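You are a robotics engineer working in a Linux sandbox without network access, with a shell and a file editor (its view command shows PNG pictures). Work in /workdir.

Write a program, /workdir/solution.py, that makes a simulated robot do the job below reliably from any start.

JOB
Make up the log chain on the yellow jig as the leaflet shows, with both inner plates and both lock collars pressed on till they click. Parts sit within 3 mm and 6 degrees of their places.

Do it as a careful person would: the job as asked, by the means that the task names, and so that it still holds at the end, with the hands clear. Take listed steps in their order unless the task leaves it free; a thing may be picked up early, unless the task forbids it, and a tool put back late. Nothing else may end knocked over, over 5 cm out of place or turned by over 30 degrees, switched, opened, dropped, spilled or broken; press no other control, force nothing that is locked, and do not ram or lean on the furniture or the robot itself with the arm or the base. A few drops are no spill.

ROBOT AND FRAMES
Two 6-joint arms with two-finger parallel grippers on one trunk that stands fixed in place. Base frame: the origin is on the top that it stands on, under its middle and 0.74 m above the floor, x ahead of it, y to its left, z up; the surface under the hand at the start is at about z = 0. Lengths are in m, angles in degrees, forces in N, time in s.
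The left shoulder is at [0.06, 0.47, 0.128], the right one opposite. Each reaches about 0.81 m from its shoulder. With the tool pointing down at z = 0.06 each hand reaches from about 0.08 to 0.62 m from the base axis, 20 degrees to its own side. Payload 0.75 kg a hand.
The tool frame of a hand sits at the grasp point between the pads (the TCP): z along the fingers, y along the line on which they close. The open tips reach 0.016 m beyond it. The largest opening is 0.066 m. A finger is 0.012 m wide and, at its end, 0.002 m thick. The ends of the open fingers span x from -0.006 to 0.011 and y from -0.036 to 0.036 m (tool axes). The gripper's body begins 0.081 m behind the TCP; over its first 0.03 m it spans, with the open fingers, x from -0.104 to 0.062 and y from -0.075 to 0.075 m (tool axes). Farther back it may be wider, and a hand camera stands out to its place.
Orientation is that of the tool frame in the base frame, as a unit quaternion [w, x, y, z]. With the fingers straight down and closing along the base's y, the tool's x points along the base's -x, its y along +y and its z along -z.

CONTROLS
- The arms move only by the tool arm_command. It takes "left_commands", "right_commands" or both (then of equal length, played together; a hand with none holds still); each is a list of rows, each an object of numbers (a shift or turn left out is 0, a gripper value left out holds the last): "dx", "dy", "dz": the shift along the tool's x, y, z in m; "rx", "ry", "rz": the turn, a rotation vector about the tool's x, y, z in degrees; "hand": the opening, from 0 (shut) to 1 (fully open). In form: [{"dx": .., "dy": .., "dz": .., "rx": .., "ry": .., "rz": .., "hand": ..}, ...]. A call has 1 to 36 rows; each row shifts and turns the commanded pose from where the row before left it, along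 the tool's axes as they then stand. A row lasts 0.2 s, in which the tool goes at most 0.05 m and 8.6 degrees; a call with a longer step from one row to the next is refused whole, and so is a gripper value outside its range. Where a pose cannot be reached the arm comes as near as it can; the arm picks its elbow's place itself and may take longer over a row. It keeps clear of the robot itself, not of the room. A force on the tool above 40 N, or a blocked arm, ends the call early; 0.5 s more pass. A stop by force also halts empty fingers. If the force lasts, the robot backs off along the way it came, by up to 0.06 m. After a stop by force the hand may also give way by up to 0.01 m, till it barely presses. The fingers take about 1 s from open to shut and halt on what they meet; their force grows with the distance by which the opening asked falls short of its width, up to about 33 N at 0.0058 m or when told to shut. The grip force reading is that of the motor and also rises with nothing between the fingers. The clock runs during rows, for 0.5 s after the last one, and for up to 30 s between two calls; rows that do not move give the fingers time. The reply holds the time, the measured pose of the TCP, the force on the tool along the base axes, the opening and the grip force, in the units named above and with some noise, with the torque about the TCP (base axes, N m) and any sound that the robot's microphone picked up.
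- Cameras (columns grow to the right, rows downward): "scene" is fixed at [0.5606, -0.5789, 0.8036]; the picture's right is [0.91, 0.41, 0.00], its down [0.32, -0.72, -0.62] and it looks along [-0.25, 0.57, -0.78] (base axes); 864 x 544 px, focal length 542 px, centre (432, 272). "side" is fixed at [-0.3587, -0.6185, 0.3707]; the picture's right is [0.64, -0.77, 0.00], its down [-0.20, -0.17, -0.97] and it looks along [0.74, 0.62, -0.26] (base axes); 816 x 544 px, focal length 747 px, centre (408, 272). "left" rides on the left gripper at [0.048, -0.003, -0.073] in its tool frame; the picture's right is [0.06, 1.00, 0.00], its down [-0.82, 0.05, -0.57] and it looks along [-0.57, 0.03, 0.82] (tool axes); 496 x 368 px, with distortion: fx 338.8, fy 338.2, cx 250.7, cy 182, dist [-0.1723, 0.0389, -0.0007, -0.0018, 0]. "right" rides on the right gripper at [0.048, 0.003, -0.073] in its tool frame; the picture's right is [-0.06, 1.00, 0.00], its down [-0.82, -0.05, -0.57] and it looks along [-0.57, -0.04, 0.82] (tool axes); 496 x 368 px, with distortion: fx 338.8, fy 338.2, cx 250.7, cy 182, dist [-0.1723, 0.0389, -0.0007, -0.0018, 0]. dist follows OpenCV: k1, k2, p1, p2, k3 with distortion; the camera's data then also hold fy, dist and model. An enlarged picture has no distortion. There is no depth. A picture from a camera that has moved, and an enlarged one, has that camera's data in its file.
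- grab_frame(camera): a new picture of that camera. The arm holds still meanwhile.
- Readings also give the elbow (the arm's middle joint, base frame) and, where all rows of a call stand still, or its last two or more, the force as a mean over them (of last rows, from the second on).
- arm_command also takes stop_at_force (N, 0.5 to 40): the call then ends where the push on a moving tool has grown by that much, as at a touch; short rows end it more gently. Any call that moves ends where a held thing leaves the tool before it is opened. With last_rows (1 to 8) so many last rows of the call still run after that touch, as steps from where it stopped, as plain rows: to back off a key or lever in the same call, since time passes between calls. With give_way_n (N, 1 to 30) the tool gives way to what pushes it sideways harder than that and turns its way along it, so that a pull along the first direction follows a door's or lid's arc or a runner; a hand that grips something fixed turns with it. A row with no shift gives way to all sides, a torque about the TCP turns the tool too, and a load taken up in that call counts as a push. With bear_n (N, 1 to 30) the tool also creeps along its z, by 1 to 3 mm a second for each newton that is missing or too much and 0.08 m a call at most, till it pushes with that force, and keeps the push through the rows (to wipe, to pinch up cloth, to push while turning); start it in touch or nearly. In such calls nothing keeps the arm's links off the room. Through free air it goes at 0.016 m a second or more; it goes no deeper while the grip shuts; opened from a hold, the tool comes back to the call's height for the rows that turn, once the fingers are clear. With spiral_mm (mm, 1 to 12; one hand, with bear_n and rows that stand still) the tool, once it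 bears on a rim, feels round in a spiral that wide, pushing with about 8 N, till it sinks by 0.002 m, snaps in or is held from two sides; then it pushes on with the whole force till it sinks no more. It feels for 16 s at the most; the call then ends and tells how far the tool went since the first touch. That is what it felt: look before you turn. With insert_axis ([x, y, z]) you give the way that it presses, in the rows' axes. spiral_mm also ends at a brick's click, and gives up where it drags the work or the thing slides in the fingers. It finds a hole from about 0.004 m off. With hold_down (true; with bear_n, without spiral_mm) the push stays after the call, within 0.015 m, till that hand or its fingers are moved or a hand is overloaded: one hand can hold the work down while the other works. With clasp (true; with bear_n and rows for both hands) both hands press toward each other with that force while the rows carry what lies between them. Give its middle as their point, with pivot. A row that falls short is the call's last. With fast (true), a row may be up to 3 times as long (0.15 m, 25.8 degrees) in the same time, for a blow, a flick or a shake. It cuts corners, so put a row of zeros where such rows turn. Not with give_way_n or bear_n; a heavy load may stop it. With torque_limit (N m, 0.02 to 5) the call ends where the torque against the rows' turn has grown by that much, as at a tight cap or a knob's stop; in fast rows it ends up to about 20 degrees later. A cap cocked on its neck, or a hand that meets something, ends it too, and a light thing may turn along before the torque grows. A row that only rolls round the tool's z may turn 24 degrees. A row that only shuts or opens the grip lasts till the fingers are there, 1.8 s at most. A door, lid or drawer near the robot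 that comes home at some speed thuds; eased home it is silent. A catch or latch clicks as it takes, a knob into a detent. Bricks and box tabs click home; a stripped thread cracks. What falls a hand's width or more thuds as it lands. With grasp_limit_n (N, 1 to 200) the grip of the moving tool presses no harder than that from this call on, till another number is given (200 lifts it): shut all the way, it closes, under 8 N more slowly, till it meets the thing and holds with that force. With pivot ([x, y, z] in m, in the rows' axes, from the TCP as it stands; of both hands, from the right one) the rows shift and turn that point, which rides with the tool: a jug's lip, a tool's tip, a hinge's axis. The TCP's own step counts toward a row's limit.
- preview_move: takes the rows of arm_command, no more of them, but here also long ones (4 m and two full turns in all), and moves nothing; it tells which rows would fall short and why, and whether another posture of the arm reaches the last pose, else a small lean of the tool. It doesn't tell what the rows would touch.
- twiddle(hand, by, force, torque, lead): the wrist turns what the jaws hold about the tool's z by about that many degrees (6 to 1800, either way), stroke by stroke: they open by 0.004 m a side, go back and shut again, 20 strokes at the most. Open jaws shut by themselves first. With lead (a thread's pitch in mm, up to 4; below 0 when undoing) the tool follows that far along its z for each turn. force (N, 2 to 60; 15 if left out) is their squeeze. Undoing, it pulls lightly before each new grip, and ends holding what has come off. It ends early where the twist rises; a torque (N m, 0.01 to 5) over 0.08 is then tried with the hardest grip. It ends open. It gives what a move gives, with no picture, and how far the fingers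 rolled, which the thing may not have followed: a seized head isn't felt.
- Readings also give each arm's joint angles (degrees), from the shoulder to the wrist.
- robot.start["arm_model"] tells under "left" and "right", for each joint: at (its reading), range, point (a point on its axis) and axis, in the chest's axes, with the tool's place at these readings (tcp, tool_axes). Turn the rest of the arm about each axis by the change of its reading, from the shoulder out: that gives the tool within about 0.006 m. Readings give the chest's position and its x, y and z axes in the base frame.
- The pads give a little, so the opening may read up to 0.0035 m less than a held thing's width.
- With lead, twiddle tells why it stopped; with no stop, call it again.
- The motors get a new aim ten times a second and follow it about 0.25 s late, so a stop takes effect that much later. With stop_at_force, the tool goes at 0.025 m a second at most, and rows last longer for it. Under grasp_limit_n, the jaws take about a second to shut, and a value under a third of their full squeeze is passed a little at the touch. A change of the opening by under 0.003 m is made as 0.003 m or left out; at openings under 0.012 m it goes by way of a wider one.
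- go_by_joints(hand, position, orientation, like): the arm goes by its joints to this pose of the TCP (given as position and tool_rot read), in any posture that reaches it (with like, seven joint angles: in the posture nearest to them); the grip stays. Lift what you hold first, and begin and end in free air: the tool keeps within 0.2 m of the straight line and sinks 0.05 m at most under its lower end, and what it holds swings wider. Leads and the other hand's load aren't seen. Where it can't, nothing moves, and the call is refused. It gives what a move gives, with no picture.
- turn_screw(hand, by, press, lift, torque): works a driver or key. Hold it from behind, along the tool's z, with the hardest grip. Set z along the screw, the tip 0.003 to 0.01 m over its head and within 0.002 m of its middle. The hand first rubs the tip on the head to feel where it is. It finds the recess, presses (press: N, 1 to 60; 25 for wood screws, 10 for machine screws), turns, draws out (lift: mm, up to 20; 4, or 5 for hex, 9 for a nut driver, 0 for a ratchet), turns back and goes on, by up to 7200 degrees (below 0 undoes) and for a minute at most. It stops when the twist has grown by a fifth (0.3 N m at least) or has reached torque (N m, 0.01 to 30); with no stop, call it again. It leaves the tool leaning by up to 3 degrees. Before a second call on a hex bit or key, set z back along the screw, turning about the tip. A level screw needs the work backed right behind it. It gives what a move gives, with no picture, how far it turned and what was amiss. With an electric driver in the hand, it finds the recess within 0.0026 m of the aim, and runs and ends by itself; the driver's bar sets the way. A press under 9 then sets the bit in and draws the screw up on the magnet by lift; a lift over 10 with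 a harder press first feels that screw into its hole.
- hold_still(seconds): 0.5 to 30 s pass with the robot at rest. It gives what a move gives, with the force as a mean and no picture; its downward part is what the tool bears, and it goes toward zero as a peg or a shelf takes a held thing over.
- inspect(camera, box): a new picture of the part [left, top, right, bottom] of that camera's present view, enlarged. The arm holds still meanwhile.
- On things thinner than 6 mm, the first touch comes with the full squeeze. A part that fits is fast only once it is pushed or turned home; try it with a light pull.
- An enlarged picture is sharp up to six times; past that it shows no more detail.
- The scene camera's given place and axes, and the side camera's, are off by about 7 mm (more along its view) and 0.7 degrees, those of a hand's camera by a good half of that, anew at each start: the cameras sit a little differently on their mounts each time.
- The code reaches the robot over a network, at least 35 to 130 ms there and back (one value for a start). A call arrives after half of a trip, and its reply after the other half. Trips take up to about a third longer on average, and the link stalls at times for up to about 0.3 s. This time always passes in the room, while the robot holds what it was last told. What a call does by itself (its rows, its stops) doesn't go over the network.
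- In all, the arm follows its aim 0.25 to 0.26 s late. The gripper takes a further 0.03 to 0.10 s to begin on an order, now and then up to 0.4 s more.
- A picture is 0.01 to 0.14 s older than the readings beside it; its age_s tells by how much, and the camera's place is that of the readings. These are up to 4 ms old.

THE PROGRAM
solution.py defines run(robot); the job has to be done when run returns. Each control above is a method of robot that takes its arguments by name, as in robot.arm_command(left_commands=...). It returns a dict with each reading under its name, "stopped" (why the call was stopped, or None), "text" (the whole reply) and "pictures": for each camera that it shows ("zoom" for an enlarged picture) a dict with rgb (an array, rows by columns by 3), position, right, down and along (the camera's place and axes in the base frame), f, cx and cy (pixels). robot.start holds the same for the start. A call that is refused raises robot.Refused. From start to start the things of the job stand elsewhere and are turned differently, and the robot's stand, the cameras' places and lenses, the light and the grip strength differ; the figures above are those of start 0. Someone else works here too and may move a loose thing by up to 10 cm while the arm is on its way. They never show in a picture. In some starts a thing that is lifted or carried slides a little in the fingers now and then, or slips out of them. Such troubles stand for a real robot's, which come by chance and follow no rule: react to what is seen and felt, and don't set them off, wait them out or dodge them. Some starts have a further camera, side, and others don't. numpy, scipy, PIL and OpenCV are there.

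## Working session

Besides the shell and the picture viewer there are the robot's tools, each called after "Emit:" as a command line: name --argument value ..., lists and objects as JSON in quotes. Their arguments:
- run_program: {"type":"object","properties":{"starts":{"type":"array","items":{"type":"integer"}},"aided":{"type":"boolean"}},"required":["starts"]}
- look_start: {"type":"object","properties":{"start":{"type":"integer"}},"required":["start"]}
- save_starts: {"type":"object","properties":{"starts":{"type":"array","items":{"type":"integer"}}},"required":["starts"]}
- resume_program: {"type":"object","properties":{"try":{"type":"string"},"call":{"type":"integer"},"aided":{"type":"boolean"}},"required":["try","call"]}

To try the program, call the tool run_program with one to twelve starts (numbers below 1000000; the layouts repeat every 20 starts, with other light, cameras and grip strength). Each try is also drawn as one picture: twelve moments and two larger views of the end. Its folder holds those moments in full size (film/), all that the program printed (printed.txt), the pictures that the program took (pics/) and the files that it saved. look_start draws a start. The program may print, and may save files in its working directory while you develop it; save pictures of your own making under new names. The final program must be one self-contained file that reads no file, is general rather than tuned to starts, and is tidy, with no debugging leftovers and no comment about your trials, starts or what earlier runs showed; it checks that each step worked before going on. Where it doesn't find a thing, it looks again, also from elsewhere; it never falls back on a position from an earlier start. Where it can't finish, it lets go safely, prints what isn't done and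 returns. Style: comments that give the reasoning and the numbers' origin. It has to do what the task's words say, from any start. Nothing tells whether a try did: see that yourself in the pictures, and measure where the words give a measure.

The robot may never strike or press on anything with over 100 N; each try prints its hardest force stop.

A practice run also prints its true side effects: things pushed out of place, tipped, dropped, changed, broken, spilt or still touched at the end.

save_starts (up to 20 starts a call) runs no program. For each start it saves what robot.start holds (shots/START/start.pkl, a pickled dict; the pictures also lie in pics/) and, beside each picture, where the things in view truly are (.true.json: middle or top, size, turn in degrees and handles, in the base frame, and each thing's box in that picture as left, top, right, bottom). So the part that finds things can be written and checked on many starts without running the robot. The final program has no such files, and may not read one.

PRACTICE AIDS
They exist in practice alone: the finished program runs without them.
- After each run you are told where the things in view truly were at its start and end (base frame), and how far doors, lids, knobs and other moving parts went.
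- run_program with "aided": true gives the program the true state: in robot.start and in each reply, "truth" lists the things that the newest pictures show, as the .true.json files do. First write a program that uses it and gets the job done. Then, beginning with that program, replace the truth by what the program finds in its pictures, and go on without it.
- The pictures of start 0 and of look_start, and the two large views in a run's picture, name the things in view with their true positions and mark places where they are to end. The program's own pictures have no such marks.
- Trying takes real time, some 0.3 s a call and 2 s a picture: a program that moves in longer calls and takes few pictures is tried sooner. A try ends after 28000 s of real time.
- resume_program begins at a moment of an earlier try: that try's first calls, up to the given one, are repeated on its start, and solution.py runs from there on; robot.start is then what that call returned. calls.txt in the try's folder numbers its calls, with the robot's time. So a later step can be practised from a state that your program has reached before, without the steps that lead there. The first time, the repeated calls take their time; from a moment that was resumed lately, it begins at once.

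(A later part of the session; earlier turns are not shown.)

```bash
cd /workdir; cat src/a_geom.py src/c_kin.py src/e_arm.py
```

```text
"""Make up the log chain on the yellow jig.

The leaflet's order is: the pin link into the jig's middle pocket, a bush link
over each pin and the peg beside it, four rollers over the bushes, two inner
plates pressed on to them, a shim on each pin, the spur plate with its spur
away from the robot, and two lock collars pressed on.

The holes have 0.5 mm of play, while the arms' readings are off by millimetres
and degrees. So everything is steered by pictures, to which models of the
things are fitted by their edges:

1. The jig anchors all poses. Each arm looks at it from nine sides to learn its
   own errors, then surveys the table for fixtures and loose parts.
2. For each part, an arm and a grip are chosen that also suit its place. The
   part is seen from close by, again between the open fingers, and once more
   in the hand. Over its place it is seen in one picture with the chain.
3. It is lowered gently, let go and seen to lie in its place. A push fit is then
   pressed until its click is heard.

Whatever goes amiss raises a Setback: the hand comes clear, a part that has been
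moved or dropped is sought, and the step is tried anew.
"""
import contextlib
import functools
import itertools
import math
from collections import namedtuple

import cv2
import numpy as np
from scipy.linalg import block_diag
from scipy.spatial import ConvexHull, cKDTree

# Lengths are in mm and angles in radians throughout; the robot's metres and
# degrees are converted where they come in and go out. A pose is a 4x4 matrix.
DEG = math.pi / 180
X, Y, Z = np.eye(3)
DOWN = np.diag([-1.0, 1, -1])            # the tool pointing down, its camera on the robot's side


def turn(vector):
    return cv2.Rodrigues(np.asarray(vector, float))[0]


def turn_of(matrix):
    """The rotation vector of a matrix (Rodrigues rounds tiny turns to zero)."""
    sine = np.array([matrix[2, 1] - matrix[1, 2], matrix[0, 2] - matrix[2, 0],
                     matrix[1, 0] - matrix[0, 1]]) / 2
    if np.linalg.norm(sine) < 1e-3 and np.trace(matrix[:3, :3]) > 0:
        return sine
    return cv2.Rodrigues(np.ascontiguousarray(matrix[:3, :3]))[0].ravel()


def pose(shift=(0, 0, 0), rotation=(0, 0, 0)):
    """A pose from a shift and a rotation (a matrix or a rotation vector)."""
    result = np.eye(4)
    rotation = np.asarray(rotation, float)
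    result[:3, :3] = rotation if rotation.ndim == 2 else turn(rotation)
    result[:3, 3] = shift
    return result


def inverse(t):
    return pose(-t[:3, :3].T @ t[:3, 3], t[:3, :3].T)


def carry(t, points):
    return np.asarray(points, float) @ t[:3, :3].T + t[:3, 3]


def six(t):
    """Shift and rotation vector of a pose, as one vector."""
    return np.r_[t[:3, 3], turn_of(t)]


def unit(v):
    return v / np.maximum(np.linalg.norm(v, axis=-1, keepdims=True), 1e-12)


def heading(v):
    return math.atan2(v[1], v[0])


def nearest_rotation(matrix):
    u, _, v = np.linalg.svd(matrix)
    return u @ v


def quaternion_matrix(q):
    w, v = q[0], np.asarray(q[1:], float)
    return turn(unit(v) * 2 * math.atan2(np.linalg.norm(v), w))


def lifted(t, height):
    return pose(Z * height) @ t


def levelled(t, z, eye=None):
    """A pose made level and brought to a height: straight, or along the line to an eye."""
    ray = Z if eye is None else eye - t[:3, 3]
    return pose(t[:3, 3] + ray * (z - t[2, 3]) / ray[2], Z * heading(t[:3, 0]))


def apart(a, b):
    """The distance between two points as seen from above."""
    return math.hypot(a[0] - b[0], a[1] - b[1])


def box_round(point, reach):
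    return point + reach * np.array(list(itertools.product((-1, 1), (-1, 1), (0,))))


def lean_of(t):
    """How far a frame's z axis is from the vertical, pointing up or down."""
    return math.acos(min(1, abs(t[2, 2])))


# ======== Kinematics

class Linkage:
    """One arm as its motors read it: waist, shoulder, elbow, forearm roll,
    wrist pitch and wrist roll, the last three meeting in one point."""

    MOVING = [0, 1, 3, 4, 5, 6]          # the robot lists a seventh, fixed joint
    AXES = np.array([Z, Y, Y, Z, Y, Z])

    def __init__(self, start, side):
        model = start["arm_model"][side]
        chest = pose(np.array(start["chest position"]) * 1000,
                     nearest_rotation(np.array(start["chest axes"]).T))
        points = carry(chest, np.array(model["point"])[self.MOVING] * 1000)
        axes = np.array(model["axis"])[self.MOVING] @ chest[:3, :3].T
        at = np.array(model["at"])[self.MOVING] * DEG
        tool = chest @ pose(np.array(model["tcp"]) * 1000,
                            nearest_rotation(np.array(model["tool_axes"]).T))
        self.shoulder, elbow, wrist = points[1], points[2], points[4]
        upper, fore = elbow - self.shoulder, wrist - elbow
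        self.lengths = np.linalg.norm([upper, fore, tool[:3, 3] - wrist], axis=1)
        # Own angles: the heading of the arm's plane, then turns about the axes
        # above, all zero with the arm stretched straight up.
        across = np.cross(Z, unit((wrist - self.shoulder) * [1, 1, 0]))
        own = np.array([Z, across, across, unit(fore), axes[4] * np.sign(axes[4] @ across), tool[:3, 2]])
        self.signs = np.sign(np.sum(own * axes, axis=1))
        self.zeros = self.solve(tool) - self.signs * at
        ends = self.zeros[:, None] + self.signs[:, None] * np.array(model["range"])[self.MOVING] * DEG
        self.low, self.high = ends.min(axis=1), ends.max(axis=1)

    def angles(self, readings):
        return self.zeros + self.signs * np.array(readings)[self.MOVING] * DEG

    def chain(self, q):
        """The tool's pose, and a point on and the direction of each joint's axis."""
        rotation, point = np.eye(3), self.shoulder
        points, axes = np.empty((6, 3)), np.empty((6, 3))
        for i, length in enumerate((0, self.lengths[0], self.lengths[1], 0, 0, self.lengths[2])):
            points[i], axes[i] = point, rotation @ self.AXES[i]
            rotation = rotation @ turn(self.AXES[i] * q[i])
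            point = point + rotation[:, 2] * length
        return pose(point, rotation), points, axes

    def tool(self, q):
        return self.chain(q)[0]

    def jacobian(self, q):
        tool, points, axes = self.chain(q)
        return np.vstack([np.cross(axes, tool[:3, 3] - points).T, axes.T])

    def solve(self, tool):
        """Joint angles (elbow up, wrist bent down) for a pose; None beyond reach."""
        a, b, c = self.lengths
        w = tool[:3, 3] - c * tool[:3, 2] - self.shoulder
        cosine = (w @ w - a * a - b * b) / (2 * a * b)
        if abs(cosine) > 1:
            return None
        elbow = math.acos(cosine)
        shoulder = math.atan2(math.hypot(w[0], w[1]), w[2]) - math.atan2(b * math.sin(elbow), a + b * cosine)
        r = (turn(Z * heading(w)) @ turn(Y * (shoulder + elbow))).T @ tool[:3, :3]
        return np.array([heading(w), shoulder, elbow, math.atan2(r[1, 2], r[0, 2]),
                         math.acos(np.clip(r[2, 2], -1, 1)), math.atan2(r[2, 1], -r[2, 0])])


# ======== One arm: calibration and motion

class Setback(Exception):
    """A step didn't go as it should; the caller looks again and retries."""


class Lost(Setback):
    """A part is nowhere to be seen."""


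class Blocked(Setback):
    """There is no free way to a pose."""


def camera_pose(picture):
    axes = np.column_stack([picture["right"], picture["down"], picture["along"]])
    return pose(np.array(picture["position"]) * 1000, nearest_rotation(axes))


def photograph(robot, camera, box, at, table):
    """An enlarged view of a box. Wood alone gives a grain of about 0.6; from 1 on the camera's
    own begins to drown the edges of dark parts, so up to four pictures are averaged."""
    def take():
        return robot.inspect(camera=camera, box=box.astype(int).ravel().tolist())["pictures"]["zoom"]

    first = take()
    more = [take()["rgb"] for _ in range(min(3, int((View(first, at).grain - 0.8) / 0.2)))]
    return View({**first, "rgb": np.mean([first["rgb"], *more], axis=0).round().astype(np.uint8)}, at, table)


def cautious(information, shift, degrees):
    """A fit's information, allowing for errors that the fit cannot know of."""
    return np.linalg.inv(4 * np.linalg.inv(information + sureness(100, 30)) + np.linalg.inv(sureness(shift, degrees)))


def eased(start, end, pace=6):
    """Values from start to end, a row each: at most `pace` apart, slowly at first and last."""
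    if abs(end - start) < 0.1:
        return [end]
    speeds = np.r_[0.5, np.ones(int(abs(end - start) / pace) + 1), 0.5, 0.2]
    return start + (end - start) * np.cumsum(speeds) / speeds.sum()


FOOT = 105                               # the radius of the plate that an arm stands on
RUN_UP = 24                              # mm above its goal from where an exact approach begins
LEANS = ((0, 0), (16, 0), (-16, 0), (0, 15), (0, -15), (32, 0), (-32, 0))


class Arm:
    """One arm with its hand camera. Poses are true ones over the table; joint
    angles are those that the motors read."""

    # What the readings leave out: where the arm's foot stands, an offset in each
    # joint (the waist's is part of the foot's) and how the camera sits on the hand.
    DOUBT = np.r_[40, 40, 8, np.array([0.7, 0.7, 5, 0.01, 1.2, 1.2, 4, 3, 2]) * DEG, [4] * 3, [0.4 * DEG] * 3]
    # The controller keeps the waist from turning over 76.5 degrees towards the trunk.
    INWARD = 74 * DEG
    # How far friction lets each joint trail its aim.
    FRICTION = np.array([0.25, 0.65, 0.35, 0.12, 0.15, 0.35]) * DEG
    # N mm for each radian that a joint is kept off its aim, from the readings when pressing on the table.
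    STIFFNESS = np.array([3, 4.2, 2.9, 1.2, 1.2, 0.5]) * 1000 / DEG

    def __init__(self, robot, side):
        self.robot, self.side = robot, side
        self.outward = 1 if side == "left" else -1
        self.linkage = Linkage(robot.start, side)
        self.take(robot.start)
        self.given_mount = inverse(self.linkage.tool(self.q)) @ camera_pose(robot.start["pictures"][side])
        self.sightings = []
        self.adopt(np.zeros(18))
        self.aim = self.q.copy()
        # In fine moves the aim is off by the sag, by the friction on the way down and by what experience adds.
        self.drag, self.bias = np.zeros(6), np.zeros(6)
        self.held, self.hold, self.in_hand = None, None, None     # a part, by what, and its pose in the tool frame
        self.misfits = 0                     # setbacks since it was taken
        self.table, self.parked, self.clicked, self.shaken = None, False, False, False
        # Room for the lag before each joint's end. The shoulder leans back little
        # farther than over its own foot, and the elbow is never straight.
        self.low, self.high = self.linkage.low + 4 * DEG, self.linkage.high - 3 * DEG
        self.low[1:5] = np.array([-14, 30, -75, 25]) * DEG
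        self.high[3] = 75 * DEG
        self.low[0], self.high[0] = sorted((-self.outward * self.INWARD, self.outward * 45 * DEG))

    # ---- readings and calibration

    def take(self, reply):
        """Joint angles from all readings: the tool's place is finer than the angles' 0.1 degrees."""
        def reading(name):
            return np.array(reply[f"{self.side}_{name}"])

        q = self.linkage.angles(reading("joint angles"))
        tool = self.linkage.tool(q)
        misses = np.r_[reading("position") * 1000 - tool[:3, 3],
                       turn_of(quaternion_matrix(reading("tool_rot")) @ tool[:3, :3].T), np.zeros(6)]
        noise = np.r_[[0.1] * 3, [0.08 * DEG] * 3, [0.05 * DEG] * 6]
        slopes = np.vstack([self.linkage.jacobian(q), np.eye(6)])
        self.q = q + np.linalg.lstsq(slopes / noise[:, None], misses / noise, rcond=None)[0]
        self.gap, self.force, self.reply = reading("gripper_width") * 1000, reading("force"), reply

    def adopt(self, errors):
        self.errors = errors
        shoulder = pose(self.linkage.shoulder)
        self.foot = shoulder @ pose(errors[:3], errors[3:6]) @ inverse(shoulder)
        self.offsets = errors[6:12]
        self.mount = self.given_mount @ pose(errors[12:15], errors[15:])

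    def tool(self, q=None):
        return self.foot @ self.linkage.tool((self.q if q is None else q) + self.offsets)

    def joints(self, tool):
        """The joint angles for a pose of the tool, or None if it can't be had."""
        q = self.linkage.solve(inverse(self.foot) @ tool)
        if q is None:
            return None
        return q - self.offsets if self.allows(q - self.offsets) else None

    def allows(self, q, slack=0):
        """A wall may stand right beside the foot. The upper arm, leaning back towards it, keeps 25 mm off."""
        overhang = self.linkage.lengths[0] * math.sin(self.linkage.zeros[1] - q[1] - slack / 3) * math.sin(-self.outward * q[0])
        return overhang < FOOT - 25 and np.all(q > self.low - slack) and np.all(q < self.high + slack)

    def misses(self, errors):
        """How far from their known poses the things were seen, in standard deviations."""
        self.adopt(errors)
        return np.array([root @ six((inverse(jig.pose) @ self.tool(q) if jig else np.eye(4)) @ self.mount @ seen)
                         for q, jig, seen, root in self.sightings])

    def learn(self, view, seen_at, information, jig=None):
        """Refit the errors with one more sighting: of the jig or, without one, of
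        the fingers, whose frame is the tool's."""
        trust = cautious(information, 0.5, 0.12) if jig else cautious(information, 0.1, 0.3)
        self.sightings.append((self.q, jig, inverse(view.pose) @ seen_at, np.linalg.cholesky(trust).T))
        self.calibrate()

    def calibrate(self):
        errors = self.errors
        for _ in range(4):
            now = self.misses(errors)
            slopes = np.stack([self.misses(errors + step) - now
                               for step in np.diag(self.DOUBT) * 1e-3], axis=-1) * 1e3
            weight = 1 / np.sqrt(1 + np.sum(now ** 2, axis=1) / 30)
            slopes = np.vstack([(slopes * weight[:, None, None]).reshape(-1, 18), np.eye(18)])
            misses = np.r_[(now * weight[:, None]).ravel(), errors / self.DOUBT]
            errors = errors - np.linalg.lstsq(slopes, misses, rcond=None)[0] * self.DOUBT
        self.adopt(errors)

    # ---- pictures

    def look(self, points=None):
        """A picture, enlarged to take in the given points."""
        box = np.array([[0, 0], [496, 368]])
        if points is not None:
            local = carry(inverse(self.tool() @ self.mount), points)
            flat = local[:, :2] / np.maximum(local[:, 2:], 1)
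            # The lens draws a point at radius r in by about 1 / (1 + 0.17 r^2).
            pixels = flat / (1 + 0.17 * np.minimum(np.sum(flat ** 2, axis=1, keepdims=True), 1.5)) * 338 + (250, 183)
            box = np.array([np.clip(pixels.min(axis=0) - 10, 0, box[1] - 90), np.clip(pixels.max(axis=0) + 10, 90, box[1])])
        view = photograph(self.robot, self.side, box, self.tool() @ self.mount, self.table)
        view.blinds = hand_at(self.tool(), self.gap)[:1]
        return view

    # ---- motion

    def sag(self, q):
        """The aim that makes up for the arm's weight: about 1.25 degrees in the
        shoulder at half a metre's reach, and 0.6 in the elbow under a level forearm."""
        fore = math.sin(q[1] + q[2])
        return np.array([0, -0.75 * (math.sin(q[1]) + fore), -0.6 * fore, 0, 0, 0]) * DEG

    def command(self, rows, **how):
        try:
            self.take(self.robot.arm_command(**{self.side + "_commands": rows}, **how))
        except self.robot.Refused as refusal:
            self.regain_aim()
            raise Setback(f"a move was refused: {refusal}")
        self.parked = False
        self.clicked |= any(sound in str(self.reply.get("heard")) for sound in ("snap", "click"))
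        trouble = self.reply["stopped"] or next(
            (line for line in self.reply["text"].splitlines() if "out of reach" in line or "leant on" in line), None)
        if trouble:
            self.regain_aim()
            self.shaken = True
            raise Setback(trouble)

    def send(self, aims, gap=None):
        """One row for each aim, or more where a row would be too long."""
        rows, last = [], self.aim
        for aim in aims:
            step = six(inverse(self.linkage.tool(last)) @ self.linkage.tool(aim))
            count = 1 + int(max(np.linalg.norm(step[:3]) / 46, np.linalg.norm(step[3:]) / (8.2 * DEG)))
            tools = [self.linkage.tool(q) for q in np.linspace(last, aim, count + 1)]
            for before, after in zip(tools, tools[1:]):
                step = six(inverse(before) @ after) / np.repeat((1000, DEG), 3)
                rows.append(dict(zip(("dx", "dy", "dz", "rx", "ry", "rz"), step.tolist())))
            last = aim
        if gap is not None:
            rows[0]["hand"] = min(gap / OPENING, 1)
        for i in range(0, len(rows), 36):
            self.command(rows[i:i + 36])
        self.aim = last

    def set_gap(self, gap):
        """Open or shut the fingers. The second row covers the gripper's late start."""
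        self.command([{"hand": min(gap / OPENING, 1)}, {}])

    def regain_aim(self):
        """Rows are steps from the commanded pose, which is unknown at first and
        after a stop; a move by joints to where the tool is sets it anew."""
        self.aim = self.q + self.sag(self.q)
        tool = self.linkage.tool(self.aim)
        vector = turn_of(tool)
        angle = np.linalg.norm(vector)
        try:
            self.take(self.robot.go_by_joints(
                hand=self.side, position=(tool[:3, 3] / 1000).tolist(), like=list(self.reply[self.side + "_joint angles"]),
                orientation=[math.cos(angle / 2), *(unit(vector) * math.sin(angle / 2)).tolist()]))
        except self.robot.Refused:
            self.aim = self.q.copy()

    def reachable(self, tool):
        """Like joints(), without the margins kept in planning."""
        q = self.linkage.solve(inverse(self.foot) @ tool)
        if q is None or q[2] - self.offsets[2] < 24 * DEG:           # the controller stops the elbow at 19
            raise Setback("a pose was out of reach")
        return q - self.offsets

    def aims(self, tools, rising=False):
        """The aims that lead the tool through these poses. On the way up the
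        pitching joints trail on their other side, and the rest stand still."""
        drag = self.drag * (0, -1, -1, 0, -1, 0) if rising else self.drag
        return [q + self.sag(q) + drag + self.bias for q in map(self.reachable, tools)]

    def bodies(self, q=None, gap=None):
        """The hand and what it holds."""
        tool = self.tool(q)
        held = [Body(self.held.shape, tool @ self.in_hand)] if self.held else []
        return hand_at(tool, self.gap if gap is None else gap) + held

    def has_dropped(self):
        """The pads give by up to 3.5 mm; if the fingers have shut farther, they have lost their hold."""
        return self.held is not None and self.gap < self.hold.width - 5

    def above(self, q, height):
        """Joint angles that put the lowest point of hand and load so high, as
        nearly straight above where q has them as the arm can."""
        tool = self.tool(q)
        rise = height - lowest(self.bodies(q))
        outward = unit((tool[:3, 3] - self.linkage.shoulder) * (1, 1, 0))
        for shift in sorted(range(-120, 130, 6), key=abs) if rise > 1 else ():
            higher = self.joints(pose(Z * rise + outward * shift) @ tool)
            if higher is not None:
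                return higher
        return q

    def travel(self, goal, room, gap=None, floor=20):
        """Go to these joint angles by the lowest arch that clears everything, if
        need be drawing the hand in or swinging it away from the trunk or the wall on the way."""
        least = min(lowest(self.bodies(q)) for q in (self.q, goal))
        widest = max(self.gap, gap or 0)
        detours = [np.array([swing * self.outward, -tuck, 1.2 * tuck, 0, -0.2 * tuck, 0]) * DEG
                   for tuck, swing in ((0, 0), (15, 0), (0, 15), (0, -15), (30, 0), (15, 30), (0, -30))]
        for detour, height in itertools.product(detours, np.arange(max(least, floor), 300, 12)):
            ends = [self.above(q, height) for q in (self.q, goal)]
            # The wrist does its rolling in the middle, where there is the most room.
            middle = [np.r_[(np.mean(ends, axis=0) + detour)[:5], end[5]] for end in ends] if detour.any() else []
            if self.is_free([ends[0], *middle, ends[1]], room, widest):
                self.glide([self.q, ends[0], *middle, ends[1], goal], gap)
                # An aim that was set while something pushed on the arm is set once more in free air.
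                if self.shaken:
                    self.shaken = False
                    self.regain_aim()
                return
        raise Blocked("there is no free way")

    def is_free(self, corners, room, gap):
        """Under way the tool may be 14 mm off its path; near the path's ends, where it is slow, less."""
        path = np.vstack([np.linspace(start, end, 2 + int(np.abs(end - start).max() / (2 * DEG)))
                          for start, end in zip(corners, corners[1:])])
        places = np.array([self.tool(q)[:3, 3] for q in path])
        needed = np.minimum(*[room.clearance(self.bodies(path[i], gap)) - 2 + 0.5 * np.linalg.norm(places - places[i], axis=1)
                              for i in (0, -1)])
        return all(room.clearance(self.bodies(q, gap), 14) >= min(need, 14) and self.allows(q, 3 * DEG)
                   for q, need in zip(path[1:], needed[1:]))

    def glide(self, corners, gap=None):
        """Run along a polyline of joint angles, easing in and out and slowing at its corners."""
        aims = []
        for start, end in zip(corners, corners[1:]):
            step = six(inverse(self.linkage.tool(start)) @ self.linkage.tool(end))
            rows = max(np.linalg.norm(step[:3]) / 42, np.linalg.norm(step[3:]) / (7.6 * DEG),
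                       abs(end[5] - start[5]) / (9 * DEG))
            if rows > 0.05:
                speeds = np.r_[0.4, np.ones(math.ceil(rows - 0.5)), 0.4]
                aims += [q + self.sag(q) for q in start + np.outer(np.cumsum(speeds) / speeds.sum(), end - start)]
        self.send(aims + [corners[-1] + self.sag(corners[-1])], gap)
        self.bias = np.zeros(6)

    def miss(self, goal, points):
        """How far sideways these points of the tool frame are from where the goal would put them."""
        return np.linalg.norm((carry(self.tool(), points) - carry(goal, points))[:, :2], axis=1).max()

    def settle(self, goal, points, tolerance, tries=5, shaft=0):
        """Bring the tool nearer to a pose than friction lets it stop by itself. Coming
        always from above and from the same side, each joint lags by the same amount,
        which the next try makes up for. The last `shaft` mm are straight down."""
        outward = (goal[:3, 3] - self.linkage.shoulder) * (1, 1, 0)
        # The waist sticks within 0.3 degrees and the shoulder within up to 1 (9 mm), either way.
        away = Z * RUN_UP + np.cross(Z, outward) * 1.1 * DEG
        up = [pose(Z * shaft + away * share) @ goal for share in (0, 0.5, 1)[0 if shaft else 1:]]
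        down = [pose(Z * shaft + away * share) @ goal for share in (0.75, 0.45, 0.22, 0.08, 0)]
        down += [lifted(goal, height) for height in eased(shaft, 0)]
        q = self.reachable(goal)
        self.drag = self.FRICTION * np.tanh((q - self.reachable(up[-1])) / (0.3 * DEG))
        for attempt in range(tries):
            self.send(self.aims(up, rising=True) + self.aims(down))
            miss, high = self.miss(goal, points), self.tool()[2, 3] - goal[2, 3]
            good = miss < tolerance + 0.1 * attempt and abs(high) < 2
            if not good or tries == 1:
                # A small miss is partly chance. No joint needs over 2 degrees unless something is in the way.
                self.bias = np.clip(self.bias + (q - self.q) * (1 if miss > 1.5 else 0.7), -2 * DEG, 2 * DEG)
            if good:
                break
        return miss

    def lower(self, start, goal):
        """Go straight down from start to goal and return how short it has stayed."""
        self.send(self.aims(lifted(goal, height) for height in eased(start[2, 3] - goal[2, 3], 0)))
        # A shoulder that reverses on the way sticks for up to 15 mm. Free air reads under 4 N.
        for _ in range(5):
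            if self.short_of(goal) < 2 or self.force[2] > 4:
                break
            self.bias += (self.reachable(goal) - self.q) * (0, 1, 1, 0, 1, 0) * min(1, 5 / self.short_of(goal))
            self.send(self.aims([goal]))
        # The rest is tried by aiming deeper, till a push stands out from the friction.
        for deeper in (1, 2, 3):
            if self.short_of(goal) < 0.5 or self.force[2] > 8:
                break
            self.send(self.aims([lifted(goal, -deeper)]))
        return self.short_of(goal)

    def short_of(self, goal):
        return self.tool()[2, 3] - goal[2, 3]

    def pushing(self, force):
        """What to add to an aim for the fingertips to push with this force. Just aiming
        farther would bend the softest joints, and so push in another direction."""
        tool, points, axes = self.linkage.chain(self.q + self.offsets)
        return np.cross(axes, carry(tool, PINCH) - points) @ force / self.STIFFNESS

    def press(self, goal):
        """Push down ever harder until a click is heard. The reading grows by up to 5 N a step
        and the controller stops the arm at 40 N, so the last step begins under 34 N."""
        aim = self.aims([goal])[0]
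        for force in range(9, 40, 3):
            if not self.clicked and self.force[2] < 34:
                self.send([aim + self.pushing(-Z * force)])

    def wiggle(self, goal, radius, push=0):
        """Circle round a pose and come back to it, so that a bevel finds its hole. The joints' friction
        swallows about 1.5 mm of the radius, and a sideways push of 2 N or so makes up for the part's."""
        ring = [turn(Z * 40 * DEG * i) @ X * radius * share for i, share in enumerate(np.r_[0.5, np.ones(10), 0.6, 0.3, 0])]
        aims = self.aims(pose(shift) @ goal for shift in ring)
        self.send([aim - self.drag * (1, 0, 0, 1, 1, 1) + self.pushing(shift / 2 - Z * push) for aim, shift in zip(aims, ring)])

    def wipe(self, shift, height):
        """Draw along what the fingertips rest on, bearing on it as it sinks, and come up by so much."""
        def rows(way, count):
            return [dict(zip(("dx", "dy", "dz"), (way @ self.tool()[:3, :3] / count / 1000).tolist()))] * count

        self.command([{}] * 3 + rows(shift, math.ceil(np.linalg.norm(shift) / 2.5)), bear_n=5)
        self.command(rows(Z * height, math.ceil(height / 12)))
        self.regain_aim()

    def rise(self, height):
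        """Go straight up from where the tool is or, at the end of the arm's reach, as straight as it can."""
        start = self.tool()
        try:
            aims = self.aims((lifted(start, height - rest) for rest in eased(height, 0, 12)), rising=True)
        except Setback:
            return self.glide([self.q, self.above(self.q, lowest(self.bodies()) + height)])
        self.send(aims)

    def stations(self, point, distance, sight):
        """Joint angles from which the camera sees a point so far away, `sight`
        degrees from the tool's axis (the fingertips are at 26), and the tool's lean."""
        ray = turn(-Y * sight * DEG) @ Z
        for (pitch, roll), yaw in itertools.product(LEANS, range(0, 360, 20)):
            rotation = turn(Z * yaw * DEG) @ DOWN @ turn(np.array([roll, pitch, 0]) * DEG)
            q = self.joints(pose(point - rotation @ (self.mount[:3, 3] + ray * distance), rotation))
            if q is not None:
                yield q, (pitch, roll)
```

```bash
cd /workdir; cat src/h_plan.py; cat mkfinal.sh
```

```text
# ======== Planning: places, grips and spots to lay things down

class Slot:
    """A part's place in the chain. `seat` gives its pose from the parts below as they now lie.
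    It comes straight down from the height `entry` and has to pass over a rim at each of
    `rims`, being at most `play` off; `lead` is the hole that meets its rim first, if one does.
    At the height `floor` the fingertips land. Once there, a picture should show it no more than
    `aside` off and `aslant` tilted: about twice what pictures make of parts that are home."""

    def __init__(self, kind, seat, entry, rims, play, floor=0.0, lead=None, pressed=False, aside=2.5, aslant=6 * DEG):
        self.kind, self.seat, self.entry, self.rims = kind, seat, entry, rims
        self.play, self.floor, self.lead, self.pressed = play, floor, lead, pressed
        self.aside, self.aslant = aside, aslant
        self.unpressed, self.failed_presses = None, []     # the part while it waits for its click
        self.descents = 0                                  # how often a part has been lowered into it

    def snags(self):
        """Poses in which a part may stick on its way down: level, or hanging askew by one hole."""
        seat = self.seat()
        askew = [pose(hole, Z * swing * DEG) @ pose(rotation=-Y * np.sign(hole[0]) * 13 * DEG) @ pose(np.negative(hole))
                 for swing in (0, -9, 9, -18, 18) for hole in self.kind.holes if self.kind.period]
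        for change, height in itertools.product([pose(), *askew], np.arange(self.entry - seat[2, 3], 0, -6)):
            yield lifted(seat, height) @ change


def leaflet_steps(bench):
    """The slots of each step in turn, made once the step before is done."""
    def on(body, x, z):
        return lambda: levelled(body.pose @ pose(X * x), z)

    def between_pin_and_peg(side):
        def seat():
            pin, peg = pin_link.placed(X * side * HALF_PITCH), bench.jig.placed(X * side * 3 * HALF_PITCH)
            return levelled(pose((pin + peg) / 2, Z * heading(side * (peg - pin))), PAD_TOP)
        return seat

    pins, bushes = JIG_TOP + PIN_TOP, PAD_TOP + BUSH_TOP
    # The first two steps are done over if the chain has had to be taken apart.
    for _ in range(3):
        yield [Slot(PIN_LINK, on(bench.jig, 0, JIG_TOP), PAD_TOP, [PAD_TOP], 1.3, RIB_TOP, aslant=1.2 * DEG)]
        pin_link = bench.chain[0]
        yield [Slot(BUSH_LINK, between_pin_and_peg(side), pins, [pins, PEG_TOP], 2.0, PAD_TOP, -side * HALF_PITCH * X)
               for side in (-1, 1)]
        if bench.chain:
            break
    else:
        raise Setback("the bush links don't go on")
    bush_links = bench.chain[1:3]
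    yield [Slot(ROLLER, on(link, x, PAD_TOP + PLATE), pins, [bushes], 2.4) for link in bush_links for x in ENDS]
    yield [Slot(INNER_PLATE, on(link, 0, bushes - PLATE), pins, [bushes], 1.1, pressed=True, aside=1.5) for link in bush_links]
    yield [Slot(SHIM, on(pin_link, x, bushes), pins, [pins], 2.5, bushes) for x in ENDS]
    # The spur lies along its plate's y, and the chain's y points away from the robot.
    yield [Slot(SPUR_PLATE, on(pin_link, 0, bushes + SHIM_TOP), pins, [pins], 1.9)]
    yield [Slot(COLLAR, on(pin_link, x, bushes + SHIM_TOP + PLATE), pins, [pins], 2.5, pressed=True) for x in ENDS]


# Plans are ranked by a cost; 1 is about as bad as the tool leaning 20 degrees.
Grip = namedtuple("Grip", "cost arm part hold tool gap")
Placing = namedtuple("Placing", "cost slot spin")
Spot = namedtuple("Spot", "cost tool")
Draw = namedtuple("Draw", "cost arm tool gap shift")
RELAY = 3.5                              # the cost of laying a part down to take it anew
STEEPEST = 33 * DEG                      # beyond this lean the gripper's body nears the table
RELEASE = 7                              # mm by which the fingers open to let go
CATCH = 1.0                              # mm above its seat at which a push fit holds a part till it clicks
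PRESSING_GAP = 14                        # the fingertips stand on a collar's face, on either side of its pin


def posture_cost(arm, tool, rise):
    """What speaks against the arm holding this pose and coming down to it from so much higher."""
    if -tool[2, 2] < math.cos(STEEPEST):
        return math.inf
    low = arm.joints(tool)
    high = None if low is None else arm.joints(lifted(tool, rise))
    if high is None or abs(high[5] - low[5]) > 1:
        return math.inf
    stretch = max(0, 46 * DEG - min(low[2], high[2])) / (14 * DEG)
    return (lean_of(tool) / (20 * DEG)) ** 2 + stretch ** 2 + 0.03 * low[5] ** 2 + 0.1 * abs(low[3])


def crowding_cost(room, tool, gap, floor, heights=(0,)):
    """The fingers come within about 1 mm of where they are sent; 6 mm of room is plenty."""
    clearance = min(room.clearance(hand_at(lifted(tool, height), gap), 6, floor) for height in heights)
    return (6 - clearance) ** 2 / 8 if clearance > 0.8 else math.inf


def tried_before(tool, failures):
    """How many of these poses lie within 8 mm and 20 degrees of one."""
    return sum(np.abs(six(inverse(failed) @ tool) / np.repeat((8, 20 * DEG), 3)).max() < 1 for failed in failures)


def grip_pose(part, hold, yaw, tilt, offset, depth):
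    """The tool's pose for a hold: turned and tilted against the part, shifted along its
    side, and with the fingertips so deep under its top, as far as the table lets them."""
    rotation = turn(Z * yaw * DEG) @ DOWN @ turn(Y * tilt * DEG)
    # Tilted fingertips reach the deepest with one corner, so that is brought nearer the
    # middle. Coming more from the side than from the top, they have to reach past it.
    aim = PINCH + X * (offset - np.clip(tilt / 12, -1, 1) * (3.5 if hold.height == SHIM_TOP else 2.5))
    aim -= Z * max(0, abs(tilt) - 30) / 6
    tool = pose(rotation=rotation) @ pose(-aim)
    tool = part.pose @ hold.pose @ lifted(tool, -depth - fingertip_height(tool, hold.width))
    return lifted(tool, max(0, -fingertip_height(tool, hold.width)))


def grip_choices(kind):
    """Ways to take a part, as arguments for grip_pose with the room left at each side, and their cost."""
    for hold in kind.holds:
        thin = hold.height < 6
        # Thin parts are held best with the tips below their underside; thick ones must be able to stand free.
        depths = {hold.height + 3: 0, hold.height: 0.3} if thin else {min(12, hold.height - 3): 0}
        for yaw, tilt, offset, depth, margin in itertools.product(
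                range(0, 360, 15 if hold.is_round else 180), (0, -10, 10, -20, 20, -30, 30, -45, 45, -60, 60, -73, 73),
                (0, -4, 4) if hold.is_round else (0,), depths, (5, 2.5)):
            cost = hold.cost + min(3, (tilt / (18 if thin else 30)) ** 2) + 0.3 * abs(offset) + depths[depth] + (margin < 5)
            # Where tilted fingertips meet a thin part with their raised side, they ride up over it.
            cost += 3 * (thin and tilt * offset > 0)
            # The hand's camera would see it edge on.
            cost += 3 * (thin and tilt < -50)
            # Held at over 60 degrees, a part can only just be set down on the right side of its tipping point.
            cost += 3 * (abs(tilt) > 60)
            # A part whose weight hangs beside the line between the fingertips swings round it.
            cost += abs(hold.top @ turn(Z * yaw * DEG)[:, 0]) / 11
            yield cost, hold, (yaw, tilt, offset, depth), margin


def best_placing(arm, in_hand, hold, slots, room):
    """The best slot, and turn in it, for a part that lies so in this hand; None if there is none."""
    options = []
    for slot in slots:
        seat = slot.seat()
        for spin in slot.kind.turns():
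            tool = seat @ spin @ inverse(in_hand)
            cost = posture_cost(arm, tool, slot.entry + 5 + RUN_UP - seat[2, 3])
            if slot.lead is not None:
                # A touch far from the fingertips tips the part in them, most easily round the line between them.
                lever = carry(inverse(tool) @ seat, slot.lead) - carry(in_hand, hold.top)
                cost += math.hypot(lever[0] / 14, lever[1] / 30)
            options.append((cost, slot, spin, tool))
    best = Placing(math.inf, None, None)
    for cost, slot, spin, tool in sorted(options, key=lambda option: option[0]):
        if cost >= best.cost:
            break
        tips = fingertip_height(tool, hold.width)
        drop = max(0, slot.floor - tips)
        cost += (drop / 4) ** 2 + crowding_cost(room, lifted(tool, drop), hold.width + RELEASE, tips + drop)
        if cost < best.cost:
            best = Placing(cost, slot, spin)
    return best if best.slot else None


def best_grip(bench, arms, parts, slots, relay=RELAY, limit=20, but=()):
    """The cheapest way for one of the arms to take one of the parts, counting what it
    then costs to bring it into one of the slots; None if there is none under the limit."""
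    rooms = {part: bench.room([part, *but]) for part in parts}
    pairs = [(arm, part) for arm in arms for part in parts if apart(part.middle, arm.linkage.shoulder) < 720]
    best, onward = Grip(limit, *[None] * 5), {}
    for choice_cost, hold, how, margin in sorted(grip_choices(parts[0].kind), key=lambda choice: choice[0]):
        if choice_cost >= best.cost:
            break
        for arm, part in pairs:
            tool, gap = grip_pose(part, hold, *how), hold.width + 2 * margin
            cost = choice_cost + posture_cost(arm, tool, 20 + RUN_UP)
            cost += 2 * tried_before(pose(-part.middle) @ tool, part.failed_grips)
            if cost >= best.cost:
                continue
            in_hand = inverse(tool) @ part.pose
            key = (arm, part, hold, *in_hand[:3, 0 if part.kind.period else 2:].round(1).ravel())
            if key not in onward:
                placing = best_placing(arm, in_hand, hold, slots, rooms[part])
                onward[key] = min(placing.cost if placing else math.inf, relay + part.relays)
            cost += onward[key]
            if cost < best.cost:
                cost += crowding_cost(rooms[part], tool, gap, fingertip_height(tool, hold.width), (0, 10))
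            if cost < best.cost:
                best = Grip(cost, arm, part, hold, tool, gap)
    return best if best.arm else None


def best_press(bench, slot):
    """The arm, and its tool's pose, that best set both fingertips on the part in a slot."""
    part, room = slot.unpressed, bench.room(bench.chain)
    top = Hold(Z * part.shape.corners[:, 2].max(), PRESSING_GAP, 0)
    seated, options = Body(part.shape, slot.seat()), []
    for arm, yaw, tilt in itertools.product(bench.arms, range(0, 360, 15), (0, -10, 10, -20, 20)):
        tool = grip_pose(seated, top, yaw, tilt, 0, -CATCH)
        cost = posture_cost(arm, tool, 30 + RUN_UP) + 2 * tried_before(tool, slot.failed_presses)
        if cost < math.inf:
            options.append((cost + crowding_cost(room, tool, PRESSING_GAP, 0), arm, tool))
    cost, arm, tool = min(options, key=lambda option: option[0], default=(math.inf, None, None))
    if cost == math.inf:
        raise Setback("no hand can get at it to press")
    return arm, tool


def strain(arm, point):
    """A rough cost of working at a point: an upright tool reaches 560 mm, and the waist has its limit."""
    way = point - arm.linkage.shoulder
    return (max(0, math.hypot(*way[:2]) - 520) / 40) ** 2 + max(0, -arm.outward * heading(way) - 70 * DEG) / (3 * DEG)


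def drawing_ways(bench, room, part):
    """Shifts that draw a part on to the bare table without running it into anything: the cost of
    taking it from there, the shift, and how far the part sinks on the way."""
    touching = min(room.clearance([part]), 0) - 1
    for angle, length in itertools.product(range(0, 360, 30), (25, 50, 75)):
        shift = turn(Z * angle * DEG) @ X * length
        end = pose(shift) @ part.pose
        laid = Thing(part.kind, lifted(end, -lowest([part])) if is_toppled(part) else levelled(end, 0))
        if room.clearance([laid]) > 3 and all(room.clearance([Body(part.shape, pose(shift * share) @ part.pose)]) > touching
                                              for share in np.arange(5, length, 10) / length):
            grip = best_grip(bench, bench.arms, [laid], [], limit=12, but=[part])
            cost = (grip.cost if grip else 12) + (20 - room.clearance([laid])) / 8 + length / 60
            yield cost, shift, part.middle[2] - laid.middle[2]


def is_toppled(part):
    return lean_of(part.pose) > 60 * DEG


def best_draw(bench, part):
    """How to set both fingertips on a part that can't be taken, and draw it to where it can."""
    room, cloud = bench.room([part]), part.placed(part.shape.cloud)
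    top = cloud[cloud[:, 2] > cloud[:, 2].max() - 1].mean(axis=0) if is_toppled(part) else part.placed(part.kind.top)
    touch = Hold(top, PRESSING_GAP if part.kind.period else 2 * part.kind.radius - 7, 0)
    tools = [grip_pose(Body(part.shape, pose()), touch, yaw, tilt, 0, 0)
             for yaw in range(0, 360, 15) for tilt in range(-30, 31, 10)]
    best = Draw(math.inf, *[None] * 4)
    for way_cost, shift, sinking in sorted(drawing_ways(bench, room, part), key=lambda way: way[0]):
        for arm, tool in itertools.product(bench.arms, tools):
            path = [pose((shift - Z * sinking) * share) @ tool for share in (0, 0.25, 0.5, 1)]
            cost = way_cost + max(posture_cost(arm, at, 20 + RUN_UP) for at in path[::3]) if way_cost < best.cost else math.inf
            if cost < best.cost:
                cost += max(crowding_cost(room, at, touch.width, fingertip_height(at, touch.width) + sinking) for at in path)
                best = min(best, Draw(cost, arm, tool, touch.width, shift), key=lambda draw: draw.cost)
    if not best.arm:
        raise Setback("no hand can get at it")
    return best


def laying_poses(arm, place):
    """Tool poses that lay the held part over a place, as level as the tool's lean allows, and their cost."""
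    part = arm.held
    for yaw in range(0, 360, 20):
        level = pose(rotation=Z * yaw * DEG) @ inverse(arm.in_hand)
        lean = math.acos(np.clip(-level[2, 2], -1, 1))
        for rest in {max(0, lean - most * DEG) for most in (15, 31)}:
            tool = pose(rotation=unit(np.cross(Z, level[:3, 2])) * rest) @ level
            bodies = [Body(part.shape, tool @ arm.in_hand), hand_at(tool, arm.gap)[0]]
            tool = pose(place - bodies[0].placed(part.kind.centre) * (1, 1, 0) - Z * lowest(bodies)) @ tool
            yield posture_cost(arm, tool, 40) + (rest / (20 * DEG)) ** 2, tool


def best_spot(bench, arm, slots, shun=()):
    """Where to lay the held part down so that it can be brought into one of the
    slots from there or, without slots, just out of the way of the parts to shun."""
    room, part, here = bench.room(), arm.held, arm.tool()[:3, 3]
    takers = {taker: min(strain(taker, slot.seat()[:3, 3]) for slot in slots) for taker in bench.arms} if slots else {arm: 0}
    places = [np.array([x, y, 0.0]) for x in np.arange(120, 520, 12) for y in np.arange(-300, 400, 20)]
    guesses = [strain(arm, place) + min(strain(taker, place) + takers[taker] for taker in takers) + apart(place, here) / 400
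               for place in places]
    best, tried = Spot(math.inf, None), 0
    for i in np.argsort(guesses):
        place = places[i]
        if tried >= 8 and best.tool is not None or tried > 60:
            break
        taken = np.linalg.norm(room.cloud[:, :2] - place[:2], axis=1).min() < 27
        if taken or any(apart(place, other.middle) < 120 for other in shun):
            continue
        for cost, tool in sorted(laying_poses(arm, place), key=lambda option: option[0]):
            laid = Thing(part.kind, levelled(tool @ arm.in_hand, 0))
            if cost < best.cost and room.clearance([laid], 11) >= 11:
                cost += crowding_cost(room, tool, arm.gap + RELEASE + 3, 0) + apart(place, here) / 400
                if cost < best.cost:
                    tried += 1
                    if slots:
                        grip = best_grip(bench, bench.arms, [laid], slots, relay=8, limit=min(12, best.cost - cost))
                        cost += grip.cost if grip else math.inf
                    best = min(best, Spot(cost, tool), key=lambda spot: spot.cost)
                    break
    if best.tool is None:
        raise Setback("there is no free spot on the table")
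    return best.tool


#!/bin/bash
cd /workdir; cat src/*.py | grep -v '# DEBUG' > solution.py; python3 -c "import solution"; rm -rf __pycache__
```

```bash
cd /workdir; cut -c1-250 tmp/sv_spur.txt; ls -t tmp/sv_*.txt tmp/sv_*.pkl | head
```

```text
024_start100 [] [('pin link', [271.0, 250.0, 29.0], 0.75, 0.9), ('spur plate', [405.0, -240.0, 4.0], 0.83, 0.44), ('roller', [236.0, 166.0, 9.0], 0.82, 0.3)]
024_start103 ['bush link'] []
024_start105 [] [('inner plate', [290.0, -195.0, 13.0], 0.81, 2.45), ('pin link', [243.0, 289.0, 31.0], 0.79, 0.58), ('roller', [126.0, 45.0, 9.0], 0.8, 0.39)]
024_start110 ['lock collar'] [('spur plate', [420.0, -255.0, 16.0], 0.81, 1.86), ('shim', [553.0, 224.0, 1.0], 0.8, 0.79)]
024_start111 [] [('bush link', [458.0, 215.0, 14.0], 0.74, 1.6), ('lock collar', [389.0, -323.0, 5.0], 0.82, 1.58), ('roller', [143.0, 250.0, 11.0], 0.74, 1.15), ('shim', [473.0, 125.0, 10.0], 0.65, 0.48)]
026_start105 [] [('inner plate', [290.0, -195.0, 14.0], 0.82, 2.42), ('pin link', [243.0, 289.0, 31.0], 0.79, 0.57), ('roller', [124.0, 42.0, 11.0], 0.8, 0.38)]
026_start115 ['lock collar'] []
027_start122 [] [('roller', [179.0, 45.0, 10.0], 0.69, 0.8)]
027_start129 [] [('inner plate', [188.0, 323.0, 10.0], 0.67, 0.23)]
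027_start130 ['lock collar'] []
027_start131 ['shim'] []
028_start135 ['lock collar'] []
missing 6 odd 17 weak 12 cpu 37.7
tmp/sv_spur.pkl
tmp/sv_spur.txt
tmp/sv_new.pkl
tmp/sv_new.txt
tmp/sv_base.pkl
```

```bash
cd /workdir; cp -r src old/src_030; ./mkfinal.sh; wc -l solution.py; grep -n -i -E "debug|open\(|pickle|truth|\bstart [0-9]|trial|tried on|earlier run" solution.py; awk 'length>128' solution.py | wc -l; python3 -m pyflakes solution.py 2>&1 | head; df -h /workdir | tail -1; du -sh runs
```

```text
2416 solution.py
0
python3.13: No module named pyflakes
/dev/vda        252G   18G   64G  22% /
15G	runs
```

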